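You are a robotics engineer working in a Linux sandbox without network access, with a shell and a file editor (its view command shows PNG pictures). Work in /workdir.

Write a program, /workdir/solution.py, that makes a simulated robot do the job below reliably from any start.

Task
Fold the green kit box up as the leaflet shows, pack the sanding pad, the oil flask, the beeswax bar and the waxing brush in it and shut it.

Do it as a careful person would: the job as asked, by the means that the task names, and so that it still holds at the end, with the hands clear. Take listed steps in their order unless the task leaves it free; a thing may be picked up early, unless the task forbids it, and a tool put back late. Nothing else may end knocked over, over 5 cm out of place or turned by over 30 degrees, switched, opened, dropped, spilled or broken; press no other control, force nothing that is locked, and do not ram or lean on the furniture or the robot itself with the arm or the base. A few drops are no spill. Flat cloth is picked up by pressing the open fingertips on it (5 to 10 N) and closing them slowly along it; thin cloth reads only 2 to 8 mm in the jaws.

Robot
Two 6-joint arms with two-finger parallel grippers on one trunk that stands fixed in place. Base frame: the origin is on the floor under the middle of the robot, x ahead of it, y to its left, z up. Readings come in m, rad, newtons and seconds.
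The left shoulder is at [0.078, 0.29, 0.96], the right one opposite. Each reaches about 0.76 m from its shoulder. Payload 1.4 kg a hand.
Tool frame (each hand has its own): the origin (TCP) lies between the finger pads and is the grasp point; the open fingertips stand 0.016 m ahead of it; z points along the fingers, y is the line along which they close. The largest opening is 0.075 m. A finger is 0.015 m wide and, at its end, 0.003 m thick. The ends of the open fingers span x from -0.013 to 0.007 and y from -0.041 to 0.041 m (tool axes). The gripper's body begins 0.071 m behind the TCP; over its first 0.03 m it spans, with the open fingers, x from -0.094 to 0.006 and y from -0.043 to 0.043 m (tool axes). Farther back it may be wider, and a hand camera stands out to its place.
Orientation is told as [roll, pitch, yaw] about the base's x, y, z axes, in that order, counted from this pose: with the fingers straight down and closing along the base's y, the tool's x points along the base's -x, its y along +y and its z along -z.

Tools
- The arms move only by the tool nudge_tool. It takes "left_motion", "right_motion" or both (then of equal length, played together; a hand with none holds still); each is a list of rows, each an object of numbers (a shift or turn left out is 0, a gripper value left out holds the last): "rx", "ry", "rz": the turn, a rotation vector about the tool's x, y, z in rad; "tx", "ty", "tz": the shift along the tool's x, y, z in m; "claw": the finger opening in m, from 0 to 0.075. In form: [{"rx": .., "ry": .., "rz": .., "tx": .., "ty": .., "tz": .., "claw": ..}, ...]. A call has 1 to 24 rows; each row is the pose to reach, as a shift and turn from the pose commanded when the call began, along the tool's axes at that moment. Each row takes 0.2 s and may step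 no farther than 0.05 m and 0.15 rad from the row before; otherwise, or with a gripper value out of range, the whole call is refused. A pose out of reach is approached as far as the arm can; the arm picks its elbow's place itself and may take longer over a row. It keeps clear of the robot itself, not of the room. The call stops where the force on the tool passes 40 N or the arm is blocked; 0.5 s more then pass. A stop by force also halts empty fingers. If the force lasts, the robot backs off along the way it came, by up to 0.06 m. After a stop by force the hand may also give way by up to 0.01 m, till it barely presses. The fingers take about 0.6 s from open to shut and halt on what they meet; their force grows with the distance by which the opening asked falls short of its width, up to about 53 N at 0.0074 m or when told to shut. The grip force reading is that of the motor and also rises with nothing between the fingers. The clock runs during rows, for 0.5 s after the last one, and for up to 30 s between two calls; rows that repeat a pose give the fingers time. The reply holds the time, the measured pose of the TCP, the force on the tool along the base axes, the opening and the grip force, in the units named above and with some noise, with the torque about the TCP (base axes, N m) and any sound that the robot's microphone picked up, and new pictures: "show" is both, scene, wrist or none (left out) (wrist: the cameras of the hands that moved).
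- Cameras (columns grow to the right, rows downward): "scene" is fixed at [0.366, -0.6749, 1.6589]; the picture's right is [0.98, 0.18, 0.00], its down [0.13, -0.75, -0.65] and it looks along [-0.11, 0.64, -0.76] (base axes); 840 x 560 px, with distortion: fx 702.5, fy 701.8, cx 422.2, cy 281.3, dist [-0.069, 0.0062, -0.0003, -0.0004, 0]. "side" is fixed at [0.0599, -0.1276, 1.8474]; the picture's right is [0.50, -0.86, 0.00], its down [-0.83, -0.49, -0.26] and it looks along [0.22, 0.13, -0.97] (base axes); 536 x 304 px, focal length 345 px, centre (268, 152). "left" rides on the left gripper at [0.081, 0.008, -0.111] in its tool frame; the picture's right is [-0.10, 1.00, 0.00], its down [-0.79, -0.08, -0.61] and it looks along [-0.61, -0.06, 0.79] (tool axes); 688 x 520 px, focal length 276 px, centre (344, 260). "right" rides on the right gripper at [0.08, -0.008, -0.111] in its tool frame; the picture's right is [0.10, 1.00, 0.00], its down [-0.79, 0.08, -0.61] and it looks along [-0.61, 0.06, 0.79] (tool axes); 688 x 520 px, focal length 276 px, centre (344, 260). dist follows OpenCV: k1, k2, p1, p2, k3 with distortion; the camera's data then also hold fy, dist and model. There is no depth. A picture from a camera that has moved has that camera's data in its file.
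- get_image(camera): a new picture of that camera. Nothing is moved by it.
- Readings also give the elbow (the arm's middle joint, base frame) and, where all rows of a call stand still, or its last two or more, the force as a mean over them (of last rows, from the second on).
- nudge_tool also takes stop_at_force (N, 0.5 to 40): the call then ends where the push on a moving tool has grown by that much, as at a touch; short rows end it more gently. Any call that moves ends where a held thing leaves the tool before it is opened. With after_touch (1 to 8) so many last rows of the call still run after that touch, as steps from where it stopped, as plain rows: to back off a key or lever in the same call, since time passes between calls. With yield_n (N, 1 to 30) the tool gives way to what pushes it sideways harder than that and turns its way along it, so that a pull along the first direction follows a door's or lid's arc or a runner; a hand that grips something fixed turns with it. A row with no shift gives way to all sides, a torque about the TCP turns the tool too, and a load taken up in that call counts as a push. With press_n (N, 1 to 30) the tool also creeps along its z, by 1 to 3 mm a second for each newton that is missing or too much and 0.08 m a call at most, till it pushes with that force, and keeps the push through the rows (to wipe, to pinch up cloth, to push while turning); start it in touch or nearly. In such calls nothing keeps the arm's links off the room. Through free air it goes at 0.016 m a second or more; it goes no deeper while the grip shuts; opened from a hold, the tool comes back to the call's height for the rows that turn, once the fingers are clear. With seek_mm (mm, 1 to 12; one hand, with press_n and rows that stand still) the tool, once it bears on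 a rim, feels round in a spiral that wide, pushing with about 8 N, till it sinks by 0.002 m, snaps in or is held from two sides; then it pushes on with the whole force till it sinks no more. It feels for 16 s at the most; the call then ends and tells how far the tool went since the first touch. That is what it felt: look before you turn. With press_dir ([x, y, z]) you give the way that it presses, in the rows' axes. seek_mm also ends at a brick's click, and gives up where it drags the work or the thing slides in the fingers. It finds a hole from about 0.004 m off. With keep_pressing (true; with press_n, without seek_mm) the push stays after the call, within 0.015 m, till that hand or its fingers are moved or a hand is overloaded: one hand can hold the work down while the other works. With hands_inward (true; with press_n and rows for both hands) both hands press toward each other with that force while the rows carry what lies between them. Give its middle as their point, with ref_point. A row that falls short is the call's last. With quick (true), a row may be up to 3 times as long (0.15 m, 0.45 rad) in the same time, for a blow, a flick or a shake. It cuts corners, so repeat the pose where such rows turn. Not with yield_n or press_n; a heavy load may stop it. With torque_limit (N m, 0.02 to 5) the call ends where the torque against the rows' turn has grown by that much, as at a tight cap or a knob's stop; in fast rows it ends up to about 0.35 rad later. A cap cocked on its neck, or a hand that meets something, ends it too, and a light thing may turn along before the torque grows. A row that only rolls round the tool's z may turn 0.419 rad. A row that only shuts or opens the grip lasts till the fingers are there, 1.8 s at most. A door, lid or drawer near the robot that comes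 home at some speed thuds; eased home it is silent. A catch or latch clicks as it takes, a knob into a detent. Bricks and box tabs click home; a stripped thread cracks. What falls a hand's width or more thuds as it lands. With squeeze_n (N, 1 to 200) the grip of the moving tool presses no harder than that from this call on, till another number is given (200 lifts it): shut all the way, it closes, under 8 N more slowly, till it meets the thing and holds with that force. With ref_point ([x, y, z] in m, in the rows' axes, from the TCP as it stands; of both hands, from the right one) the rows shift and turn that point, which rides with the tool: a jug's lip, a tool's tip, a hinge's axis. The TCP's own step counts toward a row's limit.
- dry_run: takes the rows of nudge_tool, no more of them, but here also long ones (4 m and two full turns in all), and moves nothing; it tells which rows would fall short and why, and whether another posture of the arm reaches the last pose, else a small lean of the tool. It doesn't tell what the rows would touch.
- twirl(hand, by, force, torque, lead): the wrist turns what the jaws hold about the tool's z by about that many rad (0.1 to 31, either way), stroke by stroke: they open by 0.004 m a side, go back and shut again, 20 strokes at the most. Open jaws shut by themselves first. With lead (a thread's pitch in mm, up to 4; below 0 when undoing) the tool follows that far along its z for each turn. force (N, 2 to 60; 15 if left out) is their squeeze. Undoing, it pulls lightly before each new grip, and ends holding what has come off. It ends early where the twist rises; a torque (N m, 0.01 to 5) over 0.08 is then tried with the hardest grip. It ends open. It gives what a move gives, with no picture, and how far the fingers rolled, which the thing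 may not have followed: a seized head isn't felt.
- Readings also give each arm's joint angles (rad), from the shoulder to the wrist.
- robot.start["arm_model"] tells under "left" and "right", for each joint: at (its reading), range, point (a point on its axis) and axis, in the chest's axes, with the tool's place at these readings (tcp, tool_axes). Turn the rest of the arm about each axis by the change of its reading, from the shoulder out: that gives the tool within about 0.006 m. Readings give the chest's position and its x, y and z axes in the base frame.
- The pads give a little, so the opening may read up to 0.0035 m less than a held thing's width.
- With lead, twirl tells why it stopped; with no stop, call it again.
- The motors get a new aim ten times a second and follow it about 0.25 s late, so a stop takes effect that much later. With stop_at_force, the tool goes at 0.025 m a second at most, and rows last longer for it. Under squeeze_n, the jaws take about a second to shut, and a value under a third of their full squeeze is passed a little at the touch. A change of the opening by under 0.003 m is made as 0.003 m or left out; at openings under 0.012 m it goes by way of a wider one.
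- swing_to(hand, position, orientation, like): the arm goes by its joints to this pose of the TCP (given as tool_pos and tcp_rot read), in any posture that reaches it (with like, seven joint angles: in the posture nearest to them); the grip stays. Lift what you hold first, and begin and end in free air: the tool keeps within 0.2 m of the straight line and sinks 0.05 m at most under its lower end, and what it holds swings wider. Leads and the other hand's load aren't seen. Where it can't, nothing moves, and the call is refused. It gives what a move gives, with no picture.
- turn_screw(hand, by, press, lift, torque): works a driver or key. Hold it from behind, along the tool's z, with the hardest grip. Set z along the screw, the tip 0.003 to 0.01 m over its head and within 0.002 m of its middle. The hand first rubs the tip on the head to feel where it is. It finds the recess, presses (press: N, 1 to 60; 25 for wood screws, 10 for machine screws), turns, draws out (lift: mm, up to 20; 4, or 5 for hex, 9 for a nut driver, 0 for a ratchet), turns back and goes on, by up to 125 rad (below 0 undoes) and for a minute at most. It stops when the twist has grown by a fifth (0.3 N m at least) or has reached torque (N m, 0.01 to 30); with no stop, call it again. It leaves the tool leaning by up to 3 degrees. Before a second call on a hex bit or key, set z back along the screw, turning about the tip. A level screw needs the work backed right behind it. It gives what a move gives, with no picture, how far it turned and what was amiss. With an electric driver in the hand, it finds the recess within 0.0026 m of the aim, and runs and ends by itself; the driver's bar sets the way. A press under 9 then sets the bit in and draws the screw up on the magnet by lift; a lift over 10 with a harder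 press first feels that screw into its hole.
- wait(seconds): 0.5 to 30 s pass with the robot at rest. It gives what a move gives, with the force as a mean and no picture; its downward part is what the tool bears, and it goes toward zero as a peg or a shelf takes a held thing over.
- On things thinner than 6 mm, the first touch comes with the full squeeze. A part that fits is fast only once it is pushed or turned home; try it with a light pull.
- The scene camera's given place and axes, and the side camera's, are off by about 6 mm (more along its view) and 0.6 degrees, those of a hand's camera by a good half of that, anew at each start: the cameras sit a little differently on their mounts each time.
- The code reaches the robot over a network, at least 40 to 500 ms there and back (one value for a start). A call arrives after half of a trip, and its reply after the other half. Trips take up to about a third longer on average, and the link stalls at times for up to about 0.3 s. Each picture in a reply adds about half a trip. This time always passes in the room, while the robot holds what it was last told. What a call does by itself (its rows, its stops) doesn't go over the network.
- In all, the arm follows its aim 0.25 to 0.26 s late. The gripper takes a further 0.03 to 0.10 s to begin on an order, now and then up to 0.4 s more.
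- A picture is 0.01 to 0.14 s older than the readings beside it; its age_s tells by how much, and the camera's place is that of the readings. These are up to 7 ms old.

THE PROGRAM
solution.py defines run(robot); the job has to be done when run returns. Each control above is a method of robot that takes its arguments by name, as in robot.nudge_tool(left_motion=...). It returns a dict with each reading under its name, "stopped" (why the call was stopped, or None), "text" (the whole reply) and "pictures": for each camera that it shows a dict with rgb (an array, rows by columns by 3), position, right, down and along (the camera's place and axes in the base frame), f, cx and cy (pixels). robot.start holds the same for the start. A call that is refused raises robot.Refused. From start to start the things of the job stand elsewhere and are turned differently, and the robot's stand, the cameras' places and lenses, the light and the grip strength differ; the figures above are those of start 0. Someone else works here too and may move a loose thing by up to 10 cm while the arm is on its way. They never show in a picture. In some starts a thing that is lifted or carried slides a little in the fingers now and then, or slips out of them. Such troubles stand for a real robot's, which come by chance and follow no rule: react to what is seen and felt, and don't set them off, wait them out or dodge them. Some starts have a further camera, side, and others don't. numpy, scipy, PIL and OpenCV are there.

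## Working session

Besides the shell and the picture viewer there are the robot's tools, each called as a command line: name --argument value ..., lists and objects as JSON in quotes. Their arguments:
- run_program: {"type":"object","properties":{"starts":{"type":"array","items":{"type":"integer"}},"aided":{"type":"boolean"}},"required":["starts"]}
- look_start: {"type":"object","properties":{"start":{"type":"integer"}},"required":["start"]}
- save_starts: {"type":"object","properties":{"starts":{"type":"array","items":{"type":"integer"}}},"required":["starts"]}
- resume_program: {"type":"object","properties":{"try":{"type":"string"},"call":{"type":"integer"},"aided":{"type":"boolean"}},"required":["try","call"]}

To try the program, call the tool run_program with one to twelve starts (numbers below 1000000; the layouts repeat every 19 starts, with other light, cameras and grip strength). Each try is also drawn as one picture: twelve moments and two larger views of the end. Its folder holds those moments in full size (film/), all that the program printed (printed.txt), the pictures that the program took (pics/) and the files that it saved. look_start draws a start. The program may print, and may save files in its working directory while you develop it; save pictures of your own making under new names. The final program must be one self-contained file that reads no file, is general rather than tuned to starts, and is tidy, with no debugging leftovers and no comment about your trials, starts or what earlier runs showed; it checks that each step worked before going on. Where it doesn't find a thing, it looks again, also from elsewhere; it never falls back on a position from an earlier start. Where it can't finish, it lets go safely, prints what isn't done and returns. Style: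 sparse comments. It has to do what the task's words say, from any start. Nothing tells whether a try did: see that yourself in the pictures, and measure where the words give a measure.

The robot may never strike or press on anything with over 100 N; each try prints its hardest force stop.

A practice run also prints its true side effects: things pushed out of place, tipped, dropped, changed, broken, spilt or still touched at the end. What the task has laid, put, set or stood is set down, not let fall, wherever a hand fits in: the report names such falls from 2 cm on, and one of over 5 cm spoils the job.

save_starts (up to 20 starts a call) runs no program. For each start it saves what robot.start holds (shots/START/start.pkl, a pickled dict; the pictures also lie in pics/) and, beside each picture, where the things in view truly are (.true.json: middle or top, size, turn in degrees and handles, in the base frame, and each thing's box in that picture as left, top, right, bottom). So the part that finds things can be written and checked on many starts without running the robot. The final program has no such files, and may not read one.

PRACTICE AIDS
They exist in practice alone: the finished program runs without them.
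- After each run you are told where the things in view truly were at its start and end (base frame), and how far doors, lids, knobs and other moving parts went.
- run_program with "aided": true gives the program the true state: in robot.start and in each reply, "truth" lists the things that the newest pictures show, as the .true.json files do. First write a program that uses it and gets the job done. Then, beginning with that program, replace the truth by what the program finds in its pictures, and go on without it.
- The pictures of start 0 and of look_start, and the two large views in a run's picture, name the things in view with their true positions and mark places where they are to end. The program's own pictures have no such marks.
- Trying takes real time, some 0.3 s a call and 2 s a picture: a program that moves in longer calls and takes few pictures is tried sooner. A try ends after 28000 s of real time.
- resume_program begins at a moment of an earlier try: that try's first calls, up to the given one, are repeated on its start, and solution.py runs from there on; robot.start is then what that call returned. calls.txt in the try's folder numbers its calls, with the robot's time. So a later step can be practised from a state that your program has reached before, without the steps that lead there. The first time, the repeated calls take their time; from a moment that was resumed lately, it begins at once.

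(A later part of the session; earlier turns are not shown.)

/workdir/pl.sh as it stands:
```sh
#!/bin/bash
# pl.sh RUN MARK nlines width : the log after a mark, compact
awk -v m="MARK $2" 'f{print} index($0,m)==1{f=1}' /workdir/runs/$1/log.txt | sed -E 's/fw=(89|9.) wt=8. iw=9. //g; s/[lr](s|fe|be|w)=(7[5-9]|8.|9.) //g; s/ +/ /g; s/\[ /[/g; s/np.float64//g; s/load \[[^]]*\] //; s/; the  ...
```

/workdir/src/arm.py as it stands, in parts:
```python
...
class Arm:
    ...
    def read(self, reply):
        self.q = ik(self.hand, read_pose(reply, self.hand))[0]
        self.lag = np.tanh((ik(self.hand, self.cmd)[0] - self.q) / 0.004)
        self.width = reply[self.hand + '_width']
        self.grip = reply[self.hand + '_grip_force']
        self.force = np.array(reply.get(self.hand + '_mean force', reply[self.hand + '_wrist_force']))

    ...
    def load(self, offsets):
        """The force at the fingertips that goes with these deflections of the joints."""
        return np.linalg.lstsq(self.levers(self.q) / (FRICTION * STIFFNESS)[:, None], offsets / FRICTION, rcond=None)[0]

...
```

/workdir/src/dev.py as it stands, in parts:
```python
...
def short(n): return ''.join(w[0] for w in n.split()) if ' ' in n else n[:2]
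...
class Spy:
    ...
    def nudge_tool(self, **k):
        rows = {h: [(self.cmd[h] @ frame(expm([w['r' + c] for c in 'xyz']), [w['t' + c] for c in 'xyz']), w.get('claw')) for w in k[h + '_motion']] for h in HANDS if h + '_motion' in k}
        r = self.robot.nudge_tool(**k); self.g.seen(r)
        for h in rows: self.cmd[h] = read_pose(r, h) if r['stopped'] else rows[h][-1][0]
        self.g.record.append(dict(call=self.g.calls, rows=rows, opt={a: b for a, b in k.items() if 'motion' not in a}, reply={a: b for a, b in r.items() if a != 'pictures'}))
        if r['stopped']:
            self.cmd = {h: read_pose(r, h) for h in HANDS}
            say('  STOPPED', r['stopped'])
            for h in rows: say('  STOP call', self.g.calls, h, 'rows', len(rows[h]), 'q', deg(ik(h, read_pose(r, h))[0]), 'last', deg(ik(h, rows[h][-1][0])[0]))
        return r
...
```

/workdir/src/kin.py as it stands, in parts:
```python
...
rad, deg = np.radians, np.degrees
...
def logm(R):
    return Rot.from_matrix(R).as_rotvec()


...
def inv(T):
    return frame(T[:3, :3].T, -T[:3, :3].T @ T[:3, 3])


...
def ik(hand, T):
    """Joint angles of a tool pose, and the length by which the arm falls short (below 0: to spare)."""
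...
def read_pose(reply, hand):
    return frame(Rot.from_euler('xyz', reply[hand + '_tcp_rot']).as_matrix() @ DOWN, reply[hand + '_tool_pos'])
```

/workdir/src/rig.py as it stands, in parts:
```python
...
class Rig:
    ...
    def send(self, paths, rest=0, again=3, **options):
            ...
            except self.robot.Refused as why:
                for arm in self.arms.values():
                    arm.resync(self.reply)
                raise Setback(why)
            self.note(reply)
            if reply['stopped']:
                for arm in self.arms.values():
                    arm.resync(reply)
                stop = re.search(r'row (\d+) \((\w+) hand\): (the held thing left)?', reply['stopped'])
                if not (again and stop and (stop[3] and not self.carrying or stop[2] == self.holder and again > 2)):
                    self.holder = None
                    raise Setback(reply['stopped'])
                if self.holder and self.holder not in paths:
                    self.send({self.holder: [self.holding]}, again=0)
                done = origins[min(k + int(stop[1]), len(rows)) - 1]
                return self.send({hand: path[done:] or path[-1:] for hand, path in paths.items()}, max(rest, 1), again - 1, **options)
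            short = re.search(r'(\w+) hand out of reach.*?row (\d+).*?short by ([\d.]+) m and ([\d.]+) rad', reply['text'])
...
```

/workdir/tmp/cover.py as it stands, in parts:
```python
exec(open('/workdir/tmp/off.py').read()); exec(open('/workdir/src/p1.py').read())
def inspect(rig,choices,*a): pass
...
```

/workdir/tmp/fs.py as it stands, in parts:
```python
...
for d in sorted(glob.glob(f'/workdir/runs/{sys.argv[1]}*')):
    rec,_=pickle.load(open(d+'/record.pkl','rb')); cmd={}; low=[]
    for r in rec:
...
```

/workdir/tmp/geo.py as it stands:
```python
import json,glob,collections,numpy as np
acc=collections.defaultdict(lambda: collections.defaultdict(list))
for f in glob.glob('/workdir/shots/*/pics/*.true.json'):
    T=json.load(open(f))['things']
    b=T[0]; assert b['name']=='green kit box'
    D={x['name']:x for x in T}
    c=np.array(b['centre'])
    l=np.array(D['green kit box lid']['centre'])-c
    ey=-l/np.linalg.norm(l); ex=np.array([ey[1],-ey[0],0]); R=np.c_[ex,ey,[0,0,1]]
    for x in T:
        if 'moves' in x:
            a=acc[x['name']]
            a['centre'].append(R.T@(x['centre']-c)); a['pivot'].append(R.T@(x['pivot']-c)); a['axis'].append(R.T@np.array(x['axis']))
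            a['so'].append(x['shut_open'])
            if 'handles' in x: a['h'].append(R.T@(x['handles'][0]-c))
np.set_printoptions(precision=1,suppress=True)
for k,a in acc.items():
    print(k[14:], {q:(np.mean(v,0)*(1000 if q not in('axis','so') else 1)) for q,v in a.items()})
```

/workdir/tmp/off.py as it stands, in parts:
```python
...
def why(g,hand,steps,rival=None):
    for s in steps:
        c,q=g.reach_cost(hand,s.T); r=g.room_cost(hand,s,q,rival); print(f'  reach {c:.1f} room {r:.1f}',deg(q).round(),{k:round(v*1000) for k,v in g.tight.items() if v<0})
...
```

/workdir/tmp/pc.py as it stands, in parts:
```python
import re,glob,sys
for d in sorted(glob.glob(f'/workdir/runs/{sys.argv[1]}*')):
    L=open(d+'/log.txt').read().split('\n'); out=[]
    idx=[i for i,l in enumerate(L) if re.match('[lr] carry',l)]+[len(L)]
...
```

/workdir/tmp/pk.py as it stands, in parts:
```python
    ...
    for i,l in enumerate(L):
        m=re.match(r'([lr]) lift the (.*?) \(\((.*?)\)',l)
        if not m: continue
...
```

```bash
cd /workdir; cat > tmp/pb.py <<'EOF'
import re,glob,sys,pickle,numpy as np
exec(open('/workdir/tmp/off.py').read())
rows=[]
for d in sorted(glob.glob(f'/workdir/runs/{sys.argv[1]}*')):
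    L=open(d+'/log.txt').read().split('\n'); rec={r['call']:r for r in pickle.load(open(d+'/record.pkl','rb'))[0]}
    idx=[i for i,l in enumerate(L) if re.match('[lr] (lift|fold|raise|slide|shut|carry)',l)]+[len(L)]
    for a,b in zip(idx,idx[1:]):
        if 'lift' not in L[a]: continue
        h='left' if L[a][0]=='l' else 'right'; B=L[a:b]; opt=re.search(r'\(\((.*?)\)',L[a])[1].replace(' ',''); what=short(L[a].split(' (')[0][11:])
        st=[l for l in B if 'STOP call' in l]; why=[l for l in B if 'STOPPED' in l]; res=[l for l in B if l.startswith('=>')]
        m=res and re.search(rf'\b{what}=(-?\d+)',res[0].split('|')[0]); kept=int(m[1]) if m else 0
        tr=[int(l.split()[0]) for l in B if ' err [' in l and l.split()[0].isdigit()]
        c=int(st[0].split()[2]) if st else tr[-1]; r=rec[c]
        if h not in r['rows']: continue
        k=int(re.search(r'row (\d+)',why[0])[1])-1 if st else -1
        q=ik(h,read_pose(r['reply'],h))[0]; aim=ik(h,r['rows'][h][k][0])[0]; D=inv(read_pose(r['reply'],h))@r['rows'][h][k][0]
        rows.append((bool(st),f"{d[-2:]} {h[0]} {what} {opt} k{kept}",deg(q).round().astype(int).tolist(),(aim-q).round(2).tolist(),round(np.linalg.norm(D[:3,3]),3),round(np.linalg.norm(logm(D[:3,:3])),2),c-tr[-1],k,len(r['rows'][h])))
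for r in rows:
    if r[0]: print(*[str(x).replace(' ','') if i else x for i,x in enumerate(r[1:])])
ok=[r for r in rows if not r[0]]; print(len(ok),'ok; max lag',np.percentile([np.abs(r[3]) for r in ok],(50,90,100),axis=0).round(2).tolist(),np.percentile([r[4:6] for r in ok],(50,90,100),axis=0).round(3).tolist())
print('poor',[r[1] for r in ok if int(r[1].split('k')[-1])<10 and ' iw' not in r[1]])
EOF
python3 tmp/pb.py 045
```

```text
20 r lw 0,-15,180,50 k18 [36,42,116,-19,12,-59] [0.02,0.04,0.07,0.21,-0.1,0.04] 0.1 0.33 -13 6 7
21 r lw 0,-15,180,50 k11 [41,43,104,-1,8,-55] [0.04,0.03,0.15,0.02,-0.07,0.01] 0.096 0.23 -2 5 7
23 l ls 0.03,8,180,50 k27 [-4,40,124,-32,-1,-95] [-0.01,0.05,0.05,0.22,0.0,0.05] 0.103 0.33 -13 6 7
23 l lw 0,29,180,36 k0 [-21,77,36,52,26,-117] [-0.01,0.04,-0.03,-0.0,0.01,-0.01] 0.013 0.01 -32 23 24
23 l lw 0,29,180,36 k0 [-20,78,36,52,24,-117] [-0.02,0.15,0.03,0.04,-0.07,-0.01] 0.112 0.23 -21 2 6
23 l lw 0,29,180,36 k0 [-21,76,39,52,26,-117] [-0.01,0.03,-0.02,-0.02,0.01,-0.01] 0.01 0.01 -16 23 24
25 r lw -0.015,-15,0,43 k16 [27,46,107,-13,2,110] [0.02,0.07,0.05,0.21,-0.04,-0.06] 0.113 0.34 -13 5 6
25 r rw 0.015,15,0,50 k10 [38,54,77,58,-29,-54] [-0.05,0.16,-0.19,0.06,0.04,-0.1] 0.048 0.05 -2 4 7
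25 r fl -0.025,-8,180,36 k0 [31,46,90,31,2,27] [0.02,0.07,0.02,-0.03,-0.05,0.02] 0.041 0.08 -13 6 7
27 r lw 0,-22,180,50 k8 [44,44,112,-17,6,-54] [0.01,0.06,0.04,0.18,-0.07,0.03] 0.089 0.28 -14 6 7
27 r lw -0.015,-22,180,50 k12 [37,46,96,10,-7,-53] [0.02,0.08,0.06,0.2,-0.06,0.04] 0.11 0.35 -13 7 8
27 r lw -0.015,-22,180,50 k28 [41,43,115,-23,5,-57] [0.03,0.05,0.06,0.23,-0.06,0.04] 0.113 0.36 -18 6 7
29 l ls 0.03,8,180,50 k26 [-15,39,126,-32,0,-105] [-0.01,0.05,0.05,0.22,0.0,0.04] 0.105 0.33 -14 6 7
29 r lw 0,-15,180,50 k17 [33,42,116,-20,8,-61] [0.02,0.07,0.05,0.22,-0.09,0.04] 0.109 0.35 -13 6 7
29 r rw 0,0,0,43 k5 [40,45,95,55,-10,-47] [-0.02,0.06,-0.0,-0.16,0.03,-0.04] 0.044 0.12 -2 6 7
30 l ls 0.03,0,180,43 k12 [-12,39,114,-4,-9,-110] [-0.02,0.04,0.06,0.24,0.01,0.04] 0.109 0.35 -14 5 6
30 r lw 0,-29,0,50 k6 [21,73,51,49,-29,107] [0.03,0.14,0.03,0.16,0.11,-0.03] 0.121 0.34 -31 0 1
36 l rs 0.055,8,180,50 k12 [-18,41,122,-24,-4,-103] [-0.01,0.04,0.05,0.21,-0.01,0.04] 0.094 0.3 -13 6 7
36 l rs 0.03,8,180,50 k28 [-22,42,121,-27,-7,-106] [-0.02,0.05,0.05,0.24,0.01,0.05] 0.109 0.35 -13 6 7
36 l rw 0,0,180,50 k11 [-14,37,124,-17,-8,-100] [-0.01,0.04,0.05,0.2,0.02,0.04] 0.091 0.3 -27 6 7
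36 l rw 0,8,180,50 k26 [-10,40,124,-26,0,-97] [-0.01,0.04,0.06,0.24,0.0,0.05] 0.109 0.35 -22 6 7
106 ok; max lag [[0.02, 0.04, 0.02, 0.12, 0.06, 0.04], [0.03, 0.06, 0.05, 0.16, 0.13, 0.05], [0.05, 0.09, 0.06, 0.2, 0.16, 0.06]] [[0.047, 0.15], [0.08, 0.255], [0.096, 0.31]]
poor ['19 l ls 0.03,8,180,50 k3', '19 l ls 0.03,8,180,50 k3', '19 l ls 0.03,8,180,50 k8', '19 r rw 0,0,0,50 k0', '19 r rw 0,0,0,50 k6', '20 l rs -0.03,0,180,43 k4', '20 r rw 0,0,0,43 k0', '20 r rw 0,8,0,43 k5', '21 l rs 0,-8,0,50 k6', '21 r fl 0.025,0,180,36 k7', '23 l rs -0.055,-8,0,50 k0', '25 l rs -0.055,-22,0,36 k8', '25 r lw -0.015,-15,0,50 k6', '25 r rw 0,8,0,43 k0', '25 r rw 0.015,8,0,43 k0', '26 r rs 0.055,29,0,36 k7', '27 l ls 0.055,0,180,50 k5', '29 l rs 0,-8,0,43 k9', '30 l rs -0.055,0,180,43 k4', '30 l ls 0.03,8,180,50 k5', '30 r lw -0.015,-22,0,50 k7', '37 l rs 0,-8,0,50 k0', '37 r lw -0.015,0,180,50 k4', '37 r rw 0,0,0,50 k7']
```

```bash
cd /workdir; cat > tmp/pt.py <<'EOF'
import re,glob,sys
def short(n): return ''.join(w[0] for w in n.split()) if ' ' in n else n[:2]
n=0
for d in sorted(glob.glob(f'/workdir/runs/{sys.argv[1]}*')):
    L=open(d+'/log.txt').read().split('\n')
    idx=[i for i,l in enumerate(L) if re.match('[lr] (lift|fold|raise|slide|shut|carry)',l)]+[len(L)]
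    for a,b in zip(idx,idx[1:]):
        if 'lift' not in L[a] or 'inner' in L[a]: continue
        B=L[a:b]; opt=re.search(r'\(\((.*?)\)',L[a])[1].replace(' ',''); what=short(L[a].split(' (')[0][11:]); res=[l for l in B if l.startswith('=>')]
        ang=lambda l:(lambda m:int(m[1]) if m else 0)(re.search(rf'\b{what}=(-?\d+)',l.split('|')[0]))
        if not res: continue
        kept=ang(res[0]); B=B[:B.index(res[0])]; tr=[l for l in B if ' err [' in l and l.split()[0].isdigit() and l.split()[1]==L[a][0]][3:]
        if len(tr)<2: continue
        def f(l):
            e=[round(float(x)) for x in re.search(r'err \[(.*?)\]',l)[1].split()]; F=[round(float(x)) for x in re.search(r'load \[(.*?)\]',l)[1].split()]
            k=1 if what=='fl' else 0; s=1 if what[0]=='l' else -1
            return f"{ang(l)}°w{re.search(r' w (-?[0-9]+)',l)[1]} e{s*e[k]},{e[2]} F{s*F[k]},{F[2]}"
        if eval(sys.argv[2]): print(d[-2:],L[a][0],what,opt,'|',' | '.join(map(f,tr[-4:])),'k',kept); n+=1
        if n>=int(sys.argv[3]): sys.exit()
EOF
python3 tmp/pt.py 045 "kept<10" 22; echo; python3 tmp/pt.py 045 "kept>16" 6
```

```text
19 l ls 0.03,8,180,50 | 0°w75 e-6,-4 F-5,-13 | 0°w62 e-5,-4 F-6,-12 | 3°w43 e-4,-6 F-6,-12 | 3°w0 e-22,-20 F-4,-8 k 3
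19 l ls 0.03,8,180,50 | 3°w75 e-5,-4 F-5,-11 | 5°w61 e-3,-4 F-5,-11 | 3°w46 e-7,-6 F-4,-13 | 3°w2 e-20,-19 F-2,-10 k 3
19 l ls 0.03,8,180,50 | 3°w75 e-6,-4 F-5,-11 | 5°w59 e-2,-4 F-5,-11 | 26°w52 e-1,-5 F-6,-11 | 8°w21 e-14,-14 F-4,-10 k 8
19 r rw 0,0,0,50 | 0°w66 e-1,-1 F-6,-12 | 0°w52 e-2,-1 F-5,-12 | 0°w3 e-19,-8 F-2,-8 k 0
19 r rw 0,0,0,50 | 0°w66 e-2,-1 F-5,-13 | 0°w57 e-3,-1 F-5,-12 | 6°w42 e-6,-5 F-4,-11 | 6°w4 e-15,-15 F-2,-7 k 6
20 l rs -0.03,0,180,43 | 0°w74 e0,-1 F-5,-12 | 0°w62 e-2,-1 F-5,-11 | 20°w49 e3,-4 F-5,-12 | 4°w0 e-13,-17 F-3,-5 k 4
20 r rw 0,0,0,43 | 0°w66 e1,-2 F-5,-12 | 0°w56 e-2,-2 F-5,-11 | 0°w38 e-5,-4 F-3,-12 | 0°w0 e-17,-14 F-2,-7 k 0
20 r rw 0,8,0,43 | 0°w66 e1,-2 F-5,-12 | 0°w56 e-2,-1 F-5,-12 | 5°w37 e-5,-4 F-4,-12 | 5°w0 e-16,-14 F-2,-6 k 5
21 l rs 0,-8,0,50 | 0°w74 e2,-1 F-5,-12 | 0°w61 e0,-1 F-6,-17 | 6°w22 e-12,-7 F-2,-10 k 6
21 r fl 0.025,0,180,36 | 0°w65 e1,-3 F-2,-13 | 0°w58 e-2,-4 F-1,-12 | 20°w54 e0,-3 F0,-14 | 32°w43 e6,-3 F-1,-12 k 7
23 l rs -0.055,-8,0,50 | 0°w75 e2,0 F-6,-17 | 0°w56 e2,0 F-7,-18 | 0°w32 e-8,-5 F-3,-10 k 0
23 l lw 0,29,180,36 | 0°w66 e-2,-4 F-4,-11 | 0°w46 e0,-4 F-4,-12 | 0°w34 e0,-5 F-3,-12 k 0
25 l rs -0.055,-22,0,36 | 0°w75 e-2,1 F-5,-12 | 0°w64 e-2,0 F-5,-12 | 18°w58 e1,-1 F-4,-14 | 8°w36 e-5,-6 F-3,-10 k 8
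25 r lw -0.015,-15,0,50 | 0°w66 e-6,-5 F-6,-11 | 0°w54 e-4,-5 F-6,-11 | 6°w31 e-6,-7 F-6,-8 k 6
25 r rw 0,8,0,43 | 0°w66 e2,-2 F-5,-13 | 0°w56 e-1,-2 F-5,-12 | 0°w41 e-5,-5 F-3,-13 | 0°w4 e-16,-14 F-1,-8 k 0
25 r rw 0.015,8,0,43 | 0°w66 e0,-2 F-5,-13 | 0°w56 e-1,-2 F-5,-13 | 0°w31 e-9,-6 F-3,-12 k 0
26 r rs 0.055,29,0,36 | 0°w74 e-2,-4 F-5,-14 | 0°w65 e-3,-4 F-5,-14 | 19°w62 e0,-5 F-4,-12 | 7°w31 e-10,-11 F-2,-10 k 7
27 l ls 0.055,0,180,50 | 0°w75 e-6,-2 F-5,-13 | 0°w62 e-4,-2 F-6,-13 | 5°w47 e-4,-4 F-4,-13 | 5°w5 e-17,-17 F-4,-7 k 5
27 r lw 0,-22,180,50 | 0°w66 e-2,-3 F-6,-12 | 0°w52 e-2,-4 F-6,-11 | 25°w48 e0,-4 F-4,-13 k 8
29 l rs 0,-8,0,43 | 0°w75 e0,0 F-6,-15 | 0°w60 e1,0 F-6,-15 | 22°w54 e1,-2 F-4,-12 | 9°w38 e-2,-7 F-3,-9 k 9
29 r rw 0,0,0,43 | 0°w66 e0,1 F-6,-14 | 0°w56 e-2,1 F-5,-13 | 5°w4 e-18,-4 F-1,-10 k 5
30 l rs -0.055,0,180,43 | 0°w75 e-1,0 F-5,-11 | 0°w60 e1,-1 F-5,-11 | 22°w56 e0,-2 F-4,-12 | 4°w11 e-11,-15 F-3,-6 k 4

19 l ls 0.03,8,180,43 | 8°w75 e-5,-4 F-5,-12 | 8°w61 e-4,-4 F-5,-11 | 31°w53 e0,-6 F-6,-10 | 48°w44 e1,-5 F-8,-9 k 20
19 l rs 0,-8,0,50 | 0°w74 e0,-1 F-5,-12 | 2°w49 e4,-1 F-6,-14 | 26°w49 e-3,-3 F-5,-10 | 50°w46 e-3,-3 F-4,-10 k 20
19 r lw -0.015,-8,180,43 | 10°w66 e-4,-6 F-6,-11 | 10°w55 e-5,-6 F-6,-11 | 33°w49 e-1,-5 F-5,-13 | 47°w40 e2,-6 F-6,-11 k 19
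19 r rw 0.015,8,0,43 | 6°w66 e0,-2 F-6,-14 | 6°w46 e0,-1 F-6,-14 | 28°w43 e0,-4 F-5,-10 | 47°w40 e0,-4 F-5,-9 k 19
19 r fl 0,0,180,43 | 12°w65 e1,-2 F-1,-12 | 12°w57 e-3,-3 F-1,-11 | 35°w47 e3,-3 F0,-13 | 48°w41 e7,-4 F-2,-10 k 19
20 l ls 0.055,15,0,50 | 12°w75 e-5,-3 F-6,-11 | 12°w64 e-6,-3 F-5,-12 | 38°w51 e4,-5 F-7,-9 | 61°w45 e4,-3 F-8,-8 k 27
```

```bash
cd /workdir; ./pl.sh 045_start30 wings 40 150 | grep -v "holder\|STOP call" | awk 'NR<=4 || /=>|SETB|TRAV|^[lr] / || NR%4==0' | cut -c1-135; echo; ./pl.sh 045_start25 packed 70 150 | grep -v "holder\|STOP call" | sed 's/ | 0\..*//' | tail -24 | cut -c1-120
```

```text
r lift the flap ((-0.048, -15, 180, 36), None) cost 0.8 reach 0.0 {'arm': -5}
 580 look right 0.88 [0 2.4 -2.2] bw:23/26
 581 r err [-0.6 -3.3 -2 ] w 65/-1 g 0 bw=26 fl=6 | 0.414 0.201 178 tilt 26
 582 r err [0.2 0.1 1.5] w 65/-1 g 0 bw=26 fl=6 | 0.414 0.201 178 tilt 26
 586 r fl:27 err [-0.6 -0.3 -2.5] w 54/58 g 6 bw=26 fl=25 | 0.414 0.201 178 tilt 26
=> 591 bw=26 fl=15 | 0.415 0.201 178 tilt 26 || m 10 v0 
r fold the flap ((0, -15, 0, 180), None) cost -2.6 reach 0.0 {}
 593 look right 0.88 [-2 0.1 -0.6] 
 597 r err [-2.4 -0.2 -0.1] w 0/-1 g 42 bw=26 fl=15 | 0.415 0.201 178 tilt 26
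 601 r fl:42 err [-0.1 -1.7 -0.8] w 0/0 g 42 bw=26 fl=35 | 0.415 0.201 178 tilt 26
 605 r fl:75 err [-0.5 1.6 2.2] w 0/0 g 42 bw=26 fl=74 | 0.415 0.201 178 tilt 26
 609 r fl:100 err [-0.3 4.2 0.7] w 0/0 g 42 bw=26 fl=101 | 0.415 0.201 178 tilt 26
=> 613 bw=26 fl=54 | 0.415 0.201 178 tilt 26 || m 13 v0 
TROUBLE the box is not to be seen

 1042 r li:67 err [-3.5 -0.9 -7.2] w 70/70 g 0 bw=90 li=65 fl=52
 1044 look scene left 0.80 [6.7 -3.3 0.1] pose [-24.3 1 ] -0.1 lbe:84/90 rbe:84/90
 1045 l bw:88 li:68 err [-0.6 -1.9 -1.2] w 0/0 g 42 bw=90 li=65 fl=52
 1046 l bw:88 li:68 err [-0.3 1.3 1 ] w 0/0 g 42 bw=90 li=65 fl=52
 1047 l bw:88 li:68 err [-0 0.2 0.8] w 0/0 g 42 bw=90 li=65 fl=53
 1048 l bw:88 li:68 fl:65 err [-0.4 0.7 -0.9] w 0/0 g 41 bw=90 li=66 fl=66
 1049 l bw:88 li:68 fl:78 err [-0.3 -0.1 -1.4] w 0/0 g 42 bw=90 li=66 fl=81
 1050 l bw:88 li:68 fl:88 err [-0.6 0.4 -0.8] w 0/0 g 42 bw=90 li=67 fl=90
 1051 l bw:87 li:69 fl:97 err [-1.6 -2.8 -0.3] w 0/0 g 42 bw=85 li=73 fl=97
 1052 l bw:87 li:71 fl:101 err [-0.9 -2.2 -0.4] w 0/0 g 42 bw=86 li=74 fl=101
 1053 l bw:87 li:74 fl:100 err [-0.8 -2.7 1.7] w 0/0 g 41 bw=86 li=76 fl=102
 1054 l bw:87 li:77 fl:99 err [-0.6 -1.9 2.8] w 0/0 g 42 bw=86 li=78 fl=99
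 1056 r bw:87 li:93 err [-2.3 -10.7 16.5] w 70/70 g 0 bw=86 li=78 fl=94
 1057 r err [-2.1 -10.6 18.4] w 70/70 g 0 bw=86 li=78 fl=94
 SWING left None
 SWING right None
 SWING left None
 SWING right None
=> 1093 bw=86 li=76 fl=93
 SWING left None
 SWING right None
MARK shut 1101 t 1713.1 bw=86 li=76 fl=93
ITEMS ('pad', array([39., 20., 12])) ('flask', array([-37., -37., 12])) ('bar', array([43., -31., 12])) ('brush', array(
END 1101 1713.1 bw=86 li=76 fl=93
```

```bash
cd /workdir; ls; wc -c src/*.py; ls runs 2>/dev/null | tail -20
```

```text
__pycache__
lg.sh
mk.sh
old
pics
pl.sh
res.sh
runs
sheet.py
shots
sim.py
solution.py
src
start0
sum.sh
tmp
tr.sh
  5762 src/arm.py
  3631 src/box.py
  1503 src/caldata.py
  9726 src/dev.py
 18058 src/eye.py
 24232 src/fold.py
  2282 src/geo.py
  6181 src/items.py
  5105 src/job.py
  3168 src/kin.py
   669 src/p1.py
    36 src/p2.py
 13662 src/pack.py
  5673 src/place.py
 17628 src/rig.py
  4859 src/shut.py
  8325 src/survey.py
130500 total
044_start15
044_start16
044_start17
044_start18
044_start2
044_start3
044_start5
044_start7
045_start19
045_start20
045_start21
045_start23
045_start25
045_start26
045_start27
045_start29
045_start30
045_start35
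045_start36
045_start37
```

```bash
cd /workdir; cat src/kin.py src/arm.py src/box.py src/geo.py
```

```text
import re
from contextlib import suppress
from functools import cache
from itertools import product

import numpy as np
import cv2
from scipy.ndimage import map_coordinates
from scipy.spatial import ConvexHull
from scipy.spatial.distance import cdist
from scipy.spatial.transform import Rotation as Rot

HANDS = ('left', 'right')
EX, EY, EZ = np.eye(3)
DOWN = np.diag([-1.0, 1.0, -1.0])
rad, deg = np.radians, np.degrees


def unit(v):
    v = np.asarray(v, float)
    return v / np.linalg.norm(v)


def expm(w):
    return cv2.Rodrigues(np.asarray(w, float))[0]


def logm(R):
    return Rot.from_matrix(R).as_rotvec()


def frame(R=np.eye(3), p=(0, 0, 0)):
    T = np.eye(4)
    T[:3, :3], T[:3, 3] = R, p
    return T


def inv(T):
    return frame(T[:3, :3].T, -T[:3, :3].T @ T[:3, 3])


def apply(T, pts):
    return np.asarray(pts, float) @ T[:3, :3].T + T[:3, 3]


def wrap(a):
    return (a + np.pi) % (2 * np.pi) - np.pi


# ---------------------------------------------------------------- arm kinematics
# joints: base yaw, shoulder, elbow, wrist pitch, wrist yaw, roll
UPPER, FORE, FORE_BEND, WRIST = 0.264, 0.2523, 0.2417, 0.074
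TOOL_OFFSET = np.array([0.044, 0.0, 0.1667])
Q_LOW = np.array([-2.55, -1.53, 0.27, -1.535, -1.535, -2.059])
Q_HIGH = np.array([2.55, 2.05, 3.05, 1.535, 1.535, 2.059])
BASES = {'left': np.array([0.06, 0.3, 0.96]), 'right': np.array([0.06, -0.3, 0.96])}


def chain(hand, q):
    """The tool's pose, and a point and the axis of each joint."""
    R = expm(EZ * q[0])
    side = R[:, 1]
    pts = [BASES[hand], BASES[hand] + 0.02 * R[:, 0]]
    pts.append(pts[1] + UPPER * (R @ [np.sin(q[1]), 0, np.cos(q[1])]))
    a = q[1] + q[2] - FORE_BEND
    pts.append(pts[2] + FORE * (R @ [np.sin(a), 0, np.cos(a)]))
    R = R @ expm(EY * (q[1] + q[2] + q[3]))
    pts += 2 * [pts[3] + WRIST * R[:, 2]]
    axes = [EZ, side, side, side, R[:, 0]]
    R = R @ expm(EX * q[4]) @ expm(EZ * q[5])
    axes.append(R[:, 2])
    return frame(R, pts[4] + R @ TOOL_OFFSET), np.array(pts), np.array(axes)


def fk(hand, q):
    return chain(hand, q)[0]


def ik(hand, T):
    """Joint angles of a tool pose, and the length by which the arm falls short (below 0: to spare)."""
    R = T[:3, :3]
    w = T[:3, 3] - R @ TOOL_OFFSET - BASES[hand]
    yaw = np.arctan2(w[1], w[0])
    L = expm(-EZ * yaw) @ R
    pitch = np.arctan2(L[0, 2], L[2, 2]) % (2 * np.pi)
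    swing = -np.arcsin(np.clip(L[1, 2], -1, 1))
    roll = np.arctan2(L[1, 0], L[1, 1])
    r = np.hypot(w[0], w[1]) - 0.02 - WRIST * np.sin(pitch)
    h = w[2] - WRIST * np.cos(pitch)
    d = np.hypot(r, h)
    bend = np.arccos(np.clip((d * d - UPPER ** 2 - FORE ** 2) / (2 * UPPER * FORE), -1, 1))
    shoulder = np.arctan2(r, h) - np.arctan2(FORE * np.sin(bend), UPPER + FORE * np.cos(bend))
    elbow = bend + FORE_BEND
    return np.array([yaw, shoulder, elbow, pitch - shoulder - elbow, swing, roll]), d - UPPER - FORE


def jacobian(hand, q):
    T, pts, axes = chain(hand, q)
    return np.vstack([np.cross(axes, T[:3, 3] - pts).T, axes.T])


def read_pose(reply, hand):
    return frame(Rot.from_euler('xyz', reply[hand + '_tcp_rot']).as_matrix() @ DOWN, reply[hand + '_tool_pos'])


# ---------------------------------------------------------------- true arm pose from the readings
FRICTION = np.array([4.5, 12.0, 10.0, 7.5, 7.5, 7.0]) / 1000
STIFFNESS = np.array([75.0, 75.0, 80.0, 14.0, 12.0, 10.0])
BACKLASH = np.array([3.4, 0.7, 0.3, 0.3, 0.8, 0.7]) / 1000
# joint offsets, sag per N m, base turn and shift, camera turn and shift
PRIOR_MEAN = np.r_[np.zeros(6), 0.001, 0.001, 0.01, 0.01, np.zeros(12)]
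PRIOR_SD = np.r_[[0.015] * 3, [0.045] * 3, 0.001, 0.0015, 0.005, 0.008, [0.006] * 3, [0.003] * 3, [0.005] * 3, [0.003] * 3]
TIP_Z = 0.016


def gravity_torques(hand, q):
    T, pts, axes = chain(hand, q)
    mass = np.array([1.47, 0.98, 0.47, 0.4, 0.9])
    at = np.array([(pts[1] + pts[2]) / 2, (pts[2] + pts[3]) / 2, pts[3], pts[4], apply(T, [-0.044, 0, -0.11])])
    out = []
    for j in range(1, 5):
        lever = mass[j - 1:] @ (at[j - 1:] - pts[j])
        out.append(9.81 * (lever[0] * axes[j][1] - lever[1] * axes[j][0]))
    return np.array(out)


class Arm:
    def __init__(self, hand, start):
        self.hand = hand
        self.x = PRIOR_MEAN.copy()
        self.mount = inv(read_pose(start, hand)) @ cam_pose(start['pictures'][hand])
        self.resync(start)
        self.read(start)

    def resync(self, reply):
        self.cmd = read_pose(reply, self.hand)
        self.aim = self.spring = ik(self.hand, self.cmd)[0]
        self.way, self.bias, self.fade, self.strain = np.zeros((4, 6))

    def read(self, reply):
        self.q = ik(self.hand, read_pose(reply, self.hand))[0]
        self.lag = np.tanh((ik(self.hand, self.cmd)[0] - self.q) / 0.004)
        self.width = reply[self.hand + '_width']
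        self.grip = reply[self.hand + '_grip_force']
        self.force = np.array(reply.get(self.hand + '_mean force', reply[self.hand + '_wrist_force']))

    def true_pose(self, q, lag, x=None, load=None):
        x = self.x if x is None else x
        load = gravity_torques(self.hand, q) if load is None else load
        return frame(expm(x[10:13]), x[13:16]) @ fk(self.hand, q + x[:6] + np.r_[0, x[6:10] * load, 0] - BACKLASH * lag)

    def camera_mount(self, x=None):
        x = self.x if x is None else x
        return self.mount @ frame(expm(x[16:19]), x[19:22])

    @property
    def pose(self):
        return self.true_pose(self.q, self.lag)

    @property
    def goal(self):
        return self.true_pose(self.aim, np.zeros(6))

    def joints_for(self, T):
        x = self.x
        q, short = ik(self.hand, inv(frame(expm(x[10:13]), x[13:16])) @ T)
        return q - x[:6] - np.r_[0, x[6:10] * gravity_torques(self.hand, q), 0], short

    def reaches(self, T):
        q, short = self.joints_for(T)
        return short < 0.02 and (q > Q_LOW - 0.15).all() and (q < Q_HIGH + 0.15).all()

    def command(self, step):
        """The pose to command so that the soft joints come to the step's pose, or push from there with its force."""
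        q = self.joints_for(step.T)[0]
        self.bias = np.where(np.abs(self.bias) > np.abs(self.fade), self.bias - self.fade, 0)
        offsets = self.bias + self.yielding(q, step.push, step.point)
        offsets = offsets / max(1.0, self.overload(q, offsets))
        spring, self.strain = q + offsets, offsets * STIFFNESS
        self.way = np.clip(self.way + (spring - self.spring) / 0.004, -1, 1)
        self.aim, self.spring = q, spring
        return fk(self.hand, np.clip(spring + (FRICTION + BACKLASH) * self.way, Q_LOW, Q_HIGH))

    def overload(self, q, offsets):
        """Above 1, the arm would lag its aim so far that it counts as blocked."""
        lag = jacobian(self.hand, q) @ offsets
        return max(np.abs(offsets).max() / 0.166, np.linalg.norm(lag[:3]) / 0.112, np.linalg.norm(lag[3:]) / 0.31)

    def yielding(self, q, force, point):
        return self.levers(q, point) @ force / STIFFNESS

    def levers(self, q, point=(0, 0, TIP_Z)):
        T, pts, axes = chain(self.hand, q)
        return np.cross(axes, apply(T, point) - pts)

    def load(self, offsets):
        """The force at the fingertips that goes with these deflections of the joints."""
        return np.linalg.lstsq(self.levers(self.q) / (FRICTION * STIFFNESS)[:, None], offsets / FRICTION, rcond=None)[0]

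    def make_up(self, gain, limit):
        """Aims farther by what the joints fall short; False once that takes the limit's force."""
        self.bias = self.bias + gain * (self.aim - self.q + BACKLASH * self.lag)
        share = np.linalg.norm(self.load(self.bias)) / limit
        self.bias /= max(1.0, share)
        return share < 1

    def rows(self, targets):
        out = []
        for T, claw in targets:
            D = inv(self.cmd) @ T
            out.append(dict(zip(('tx', 'ty', 'tz', 'rx', 'ry', 'rz'), map(float, np.r_[D[:3, 3], logm(D[:3, :3])]))))
            if claw is not None:
                out[-1]['claw'] = float(np.clip(claw, 0, OPEN))
        self.cmd = targets[-1][0]
        return out


def between(A, B, t):
    return frame(A[:3, :3] @ expm(logm(A[:3, :3].T @ B[:3, :3]) * t), A[:3, 3] + (B[:3, 3] - A[:3, 3]) * t)


def line(A, B, step=0.03, turn=0.12):
    n = int(max(np.linalg.norm(B[:3, 3] - A[:3, 3]) / step, np.linalg.norm(logm(A[:3, :3].T @ B[:3, :3])) / turn)) + 1
    return [between(A, B, (i + 1) / n) for i in range(n)]


def tool(z, x=None, y=None):
    """Tool axes with z along z and with x or y as near as can be to the given way."""
    z = unit(z)
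    x = np.cross(y, z) if x is None else np.asarray(x, float)
    x = unit(x - z * (x @ z))
    return np.c_[x, np.cross(z, x), z]


def at_point(R, point, own=(0, 0, TIP_Z)):
    """The tool pose with axes R that puts the hand's own point at the given point."""
    return frame(R, np.asarray(point, float) - R @ np.asarray(own, float))


# ---------------------------------------------------------------- the box
# Flat, in mm: the base's middle is the origin, the front wall lies toward +y and the lid toward -y.
TABLE = 0.74
CARD = 0.003


def panel_table():
    """For each panel: its parent, a point of its crease, the way it runs from there, and its outline."""
    def rect(x0, x1, y0, y1):
        return [(x0, y0), (x1, y0), (x1, y1), (x0, y1)]
    wing = [(87.1, -134), (96, -136), (105.5, -142.3), (114.5, -152.8), (123.3, -166.5), (131.8, -183), (131.8, -242.4), (87.1, -259.5)]
    ear = [(95, 70.8), (142.6, 70.8), (142.6, 112), (132.7, 131), (95, 131)]
    table = {
        'base': (None, (0, 0), (1, 0), rect(-91.5, 91.5, -74.1, 74.1)),
        'front wall': ('base', (0, 74.1), (0, 1), rect(-92.8, 92.8, 74.1, 127)),
        'wall top': ('front wall', (0, 127), (0, 1), rect(-88.8, 88.8, 127, 134)),
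        'inner wall': ('wall top', (0, 134), (0, 1), [(-88.6, 134), (88.6, 134), (85.3, 186), (-85.3, 186)]),
        'back wall': ('base', (0, -74.1), (0, -1), rect(-91.8, 91.8, -127.1, -74.1)),
        'lid': ('back wall', (0, -127.1), (0, -1), rect(-87.3, 87.3, -264.9, -127.1)),
        'flap': ('lid', (0, -264.9), (0, -1), [(-82, -264.9), (82, -264.9), (71.5, -309.4), (-71.5, -309.4)])}
    for s, name in ((1, 'left'), (-1, 'right')):
        table[name + ' side'] = ('base', (91.5 * s, 0), (s, 0), rect(91.5 * s, 144.6 * s, -72.2, 72.2))
        table[name + ' wing'] = ('lid', (87.1 * s, -212), (s, 0), [(x * s, y) for x, y in wing])
        for t, end in ((1, 'front'), (-1, 'back')):
            table[f'{name} {end} ear'] = (name + ' side', (118.8 * s, 70.8 * t), (0, t), [(x * s, y * t) for x, y in ear])
    return table


class Panel:
    """Its own frame lies in the crease, x running out along the card and z out of its inner face."""

    def __init__(self, parent, pivot, out, outline):
        self.parent = parent
        self.flat = frame(np.c_[[*out, 0], [-out[1], out[0], 0], EZ], np.r_[pivot, 1.5] / 1000)
        self.outline = apply(inv(self.flat), np.c_[outline, np.full(len(outline), 1.5)] / 1000)
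        self.low, self.high = self.outline.min(0) - EZ * CARD / 2, self.outline.max(0) + EZ * CARD / 2
        self.length, self.width = self.high[0], self.high[1] - self.low[1]


PANELS = {name: Panel(*entry) for name, entry in panel_table().items()}
LINKS = {name: inv(PANELS[p.parent].flat) @ p.flat if p.parent else p.flat for name, p in PANELS.items()}


def bend(angle):
    c, s = np.cos(rad(angle)), np.sin(rad(angle))
    return frame([[c, 0, -s], [0, 1, 0], [s, 0, c]])


def kept_angle(angle):
    """What a crease keeps of a fold."""
    return max(0.0, 0.56 * (angle - 12), 0.65 * angle - 14.4)


class Box:
    def __init__(self, pose, angles=None):
        self.pose, self.angles = pose, dict(angles or dict.fromkeys(PANELS, 0.0))
        self.frames = {}
        for name, panel in PANELS.items():
            self.frames[name] = self.frames.get(panel.parent, pose) @ LINKS[name] @ bend(self.angles[name])

    def folded(self, angles):
        return Box(self.pose, {**self.angles, **angles})

    def moved(self, pose):
        return Box(pose, self.angles)

    def crease(self, name):
        return self.frames[PANELS[name].parent] @ LINKS[name]

    def gaps(self, spheres, names=PANELS):
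        out = np.full(len(spheres), 1.0)
        for name in names:
            F, panel = self.frames[name], PANELS[name]
            p = (spheres[:, :3] - F[:3, 3]) @ F[:3, :3]
            out = np.minimum(out, np.linalg.norm(p - np.clip(p, panel.low, panel.high), axis=1))
        return out - spheres[:, 3]


# ---------------------------------------------------------------- shapes of the hands
OPEN = 0.075
# a finger from its tip back, in mm: z, the x of its sloping back, its thickness; its front is at x = 7
PROFILE = np.array([(16, -3, 1.5), (-13, -25, 6), (-36, -48, 14), (-55, -92, 21), (-71, -92, 21)])


def finger_at(z):
    return [np.interp(-z, -PROFILE[:, 0], PROFILE[:, i]) for i in (1, 2)]


def finger_spheres():
    out = []
    for z in (15, 9, 2, -6, -15, -25, -37, -50, -64):
        back, thick = finger_at(z)
        out += [(x, thick / 2, z, thick / 2) for x in np.linspace(back + thick / 4, 7 - thick / 2, int((7 - back) / max(thick, 9)) + 2)]
    return np.array(out) / 1000


def finger_edges():
    out = []
    for z in np.arange(16, -56, -1.5):
        back, thick = finger_at(z)
        out += [(x, y, z) for x in (7, back) for y in (0, thick)]
    return np.array(out) / 1000


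FINGER, EDGES = finger_spheres(), finger_edges()
BODY = np.array([(x, y, -86, 19) for x in (-80, -56, -32, -8) for y in (-29, 0, 29)] + [(-44, 0, z, 32) for z in (-115, -140, -165, -190)]
                + [(x, 0, -123, 9) for x in (0, 15, 30, 45, 60)] + [(86, 0, -120, 24)]) / 1000
# how far each sphere of an arm lies behind the fingertips
SETBACK = np.r_[np.tile(TIP_Z - FINGER[:, 2], 2), TIP_Z - BODY[:, 2], np.full(14, 0.3)]


def arm_spheres(hand, T, width, q):
    own = np.vstack([(FINGER + [0, width / 2, 0, 0]) * [1, s, 1, 1] for s in (1, -1)] + [BODY])
    _, pts, axes = chain(hand, q)
    links = [np.r_[pts[4] + 0.06 * s * axes[4], 0.04] for s in (1, -1)] + [np.r_[pts[3], 0.05]]
    links += [np.r_[a + (b - a) * t, 0.045] for a, b, n in ((pts[3], pts[2], 6), (pts[2], pts[1], 5)) for t in np.arange(1, n + 1) / n]
    return np.vstack([np.c_[apply(T, own[:, :3]), own[:, 3]], links])


def gaps_between(A, B):
    return (cdist(A[:, :3], B[:, :3]) - B[:, 3]).min(1) - A[:, 3]


def gaps_to_block(spheres, F, low, high):
    p = (spheres[:, :3] - F[:3, 3]) @ F[:3, :3]
    beyond = np.maximum(low - p, p - high)
    return np.linalg.norm(np.maximum(beyond, 0), axis=1) + np.minimum(beyond.max(1), 0) - spheres[:, 3]


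def turn(axis, degrees):
    return expm(np.asarray(axis, float) * rad(degrees))


def shifted(T, by):
    return frame(T[:3, :3], T[:3, 3] + by)
```

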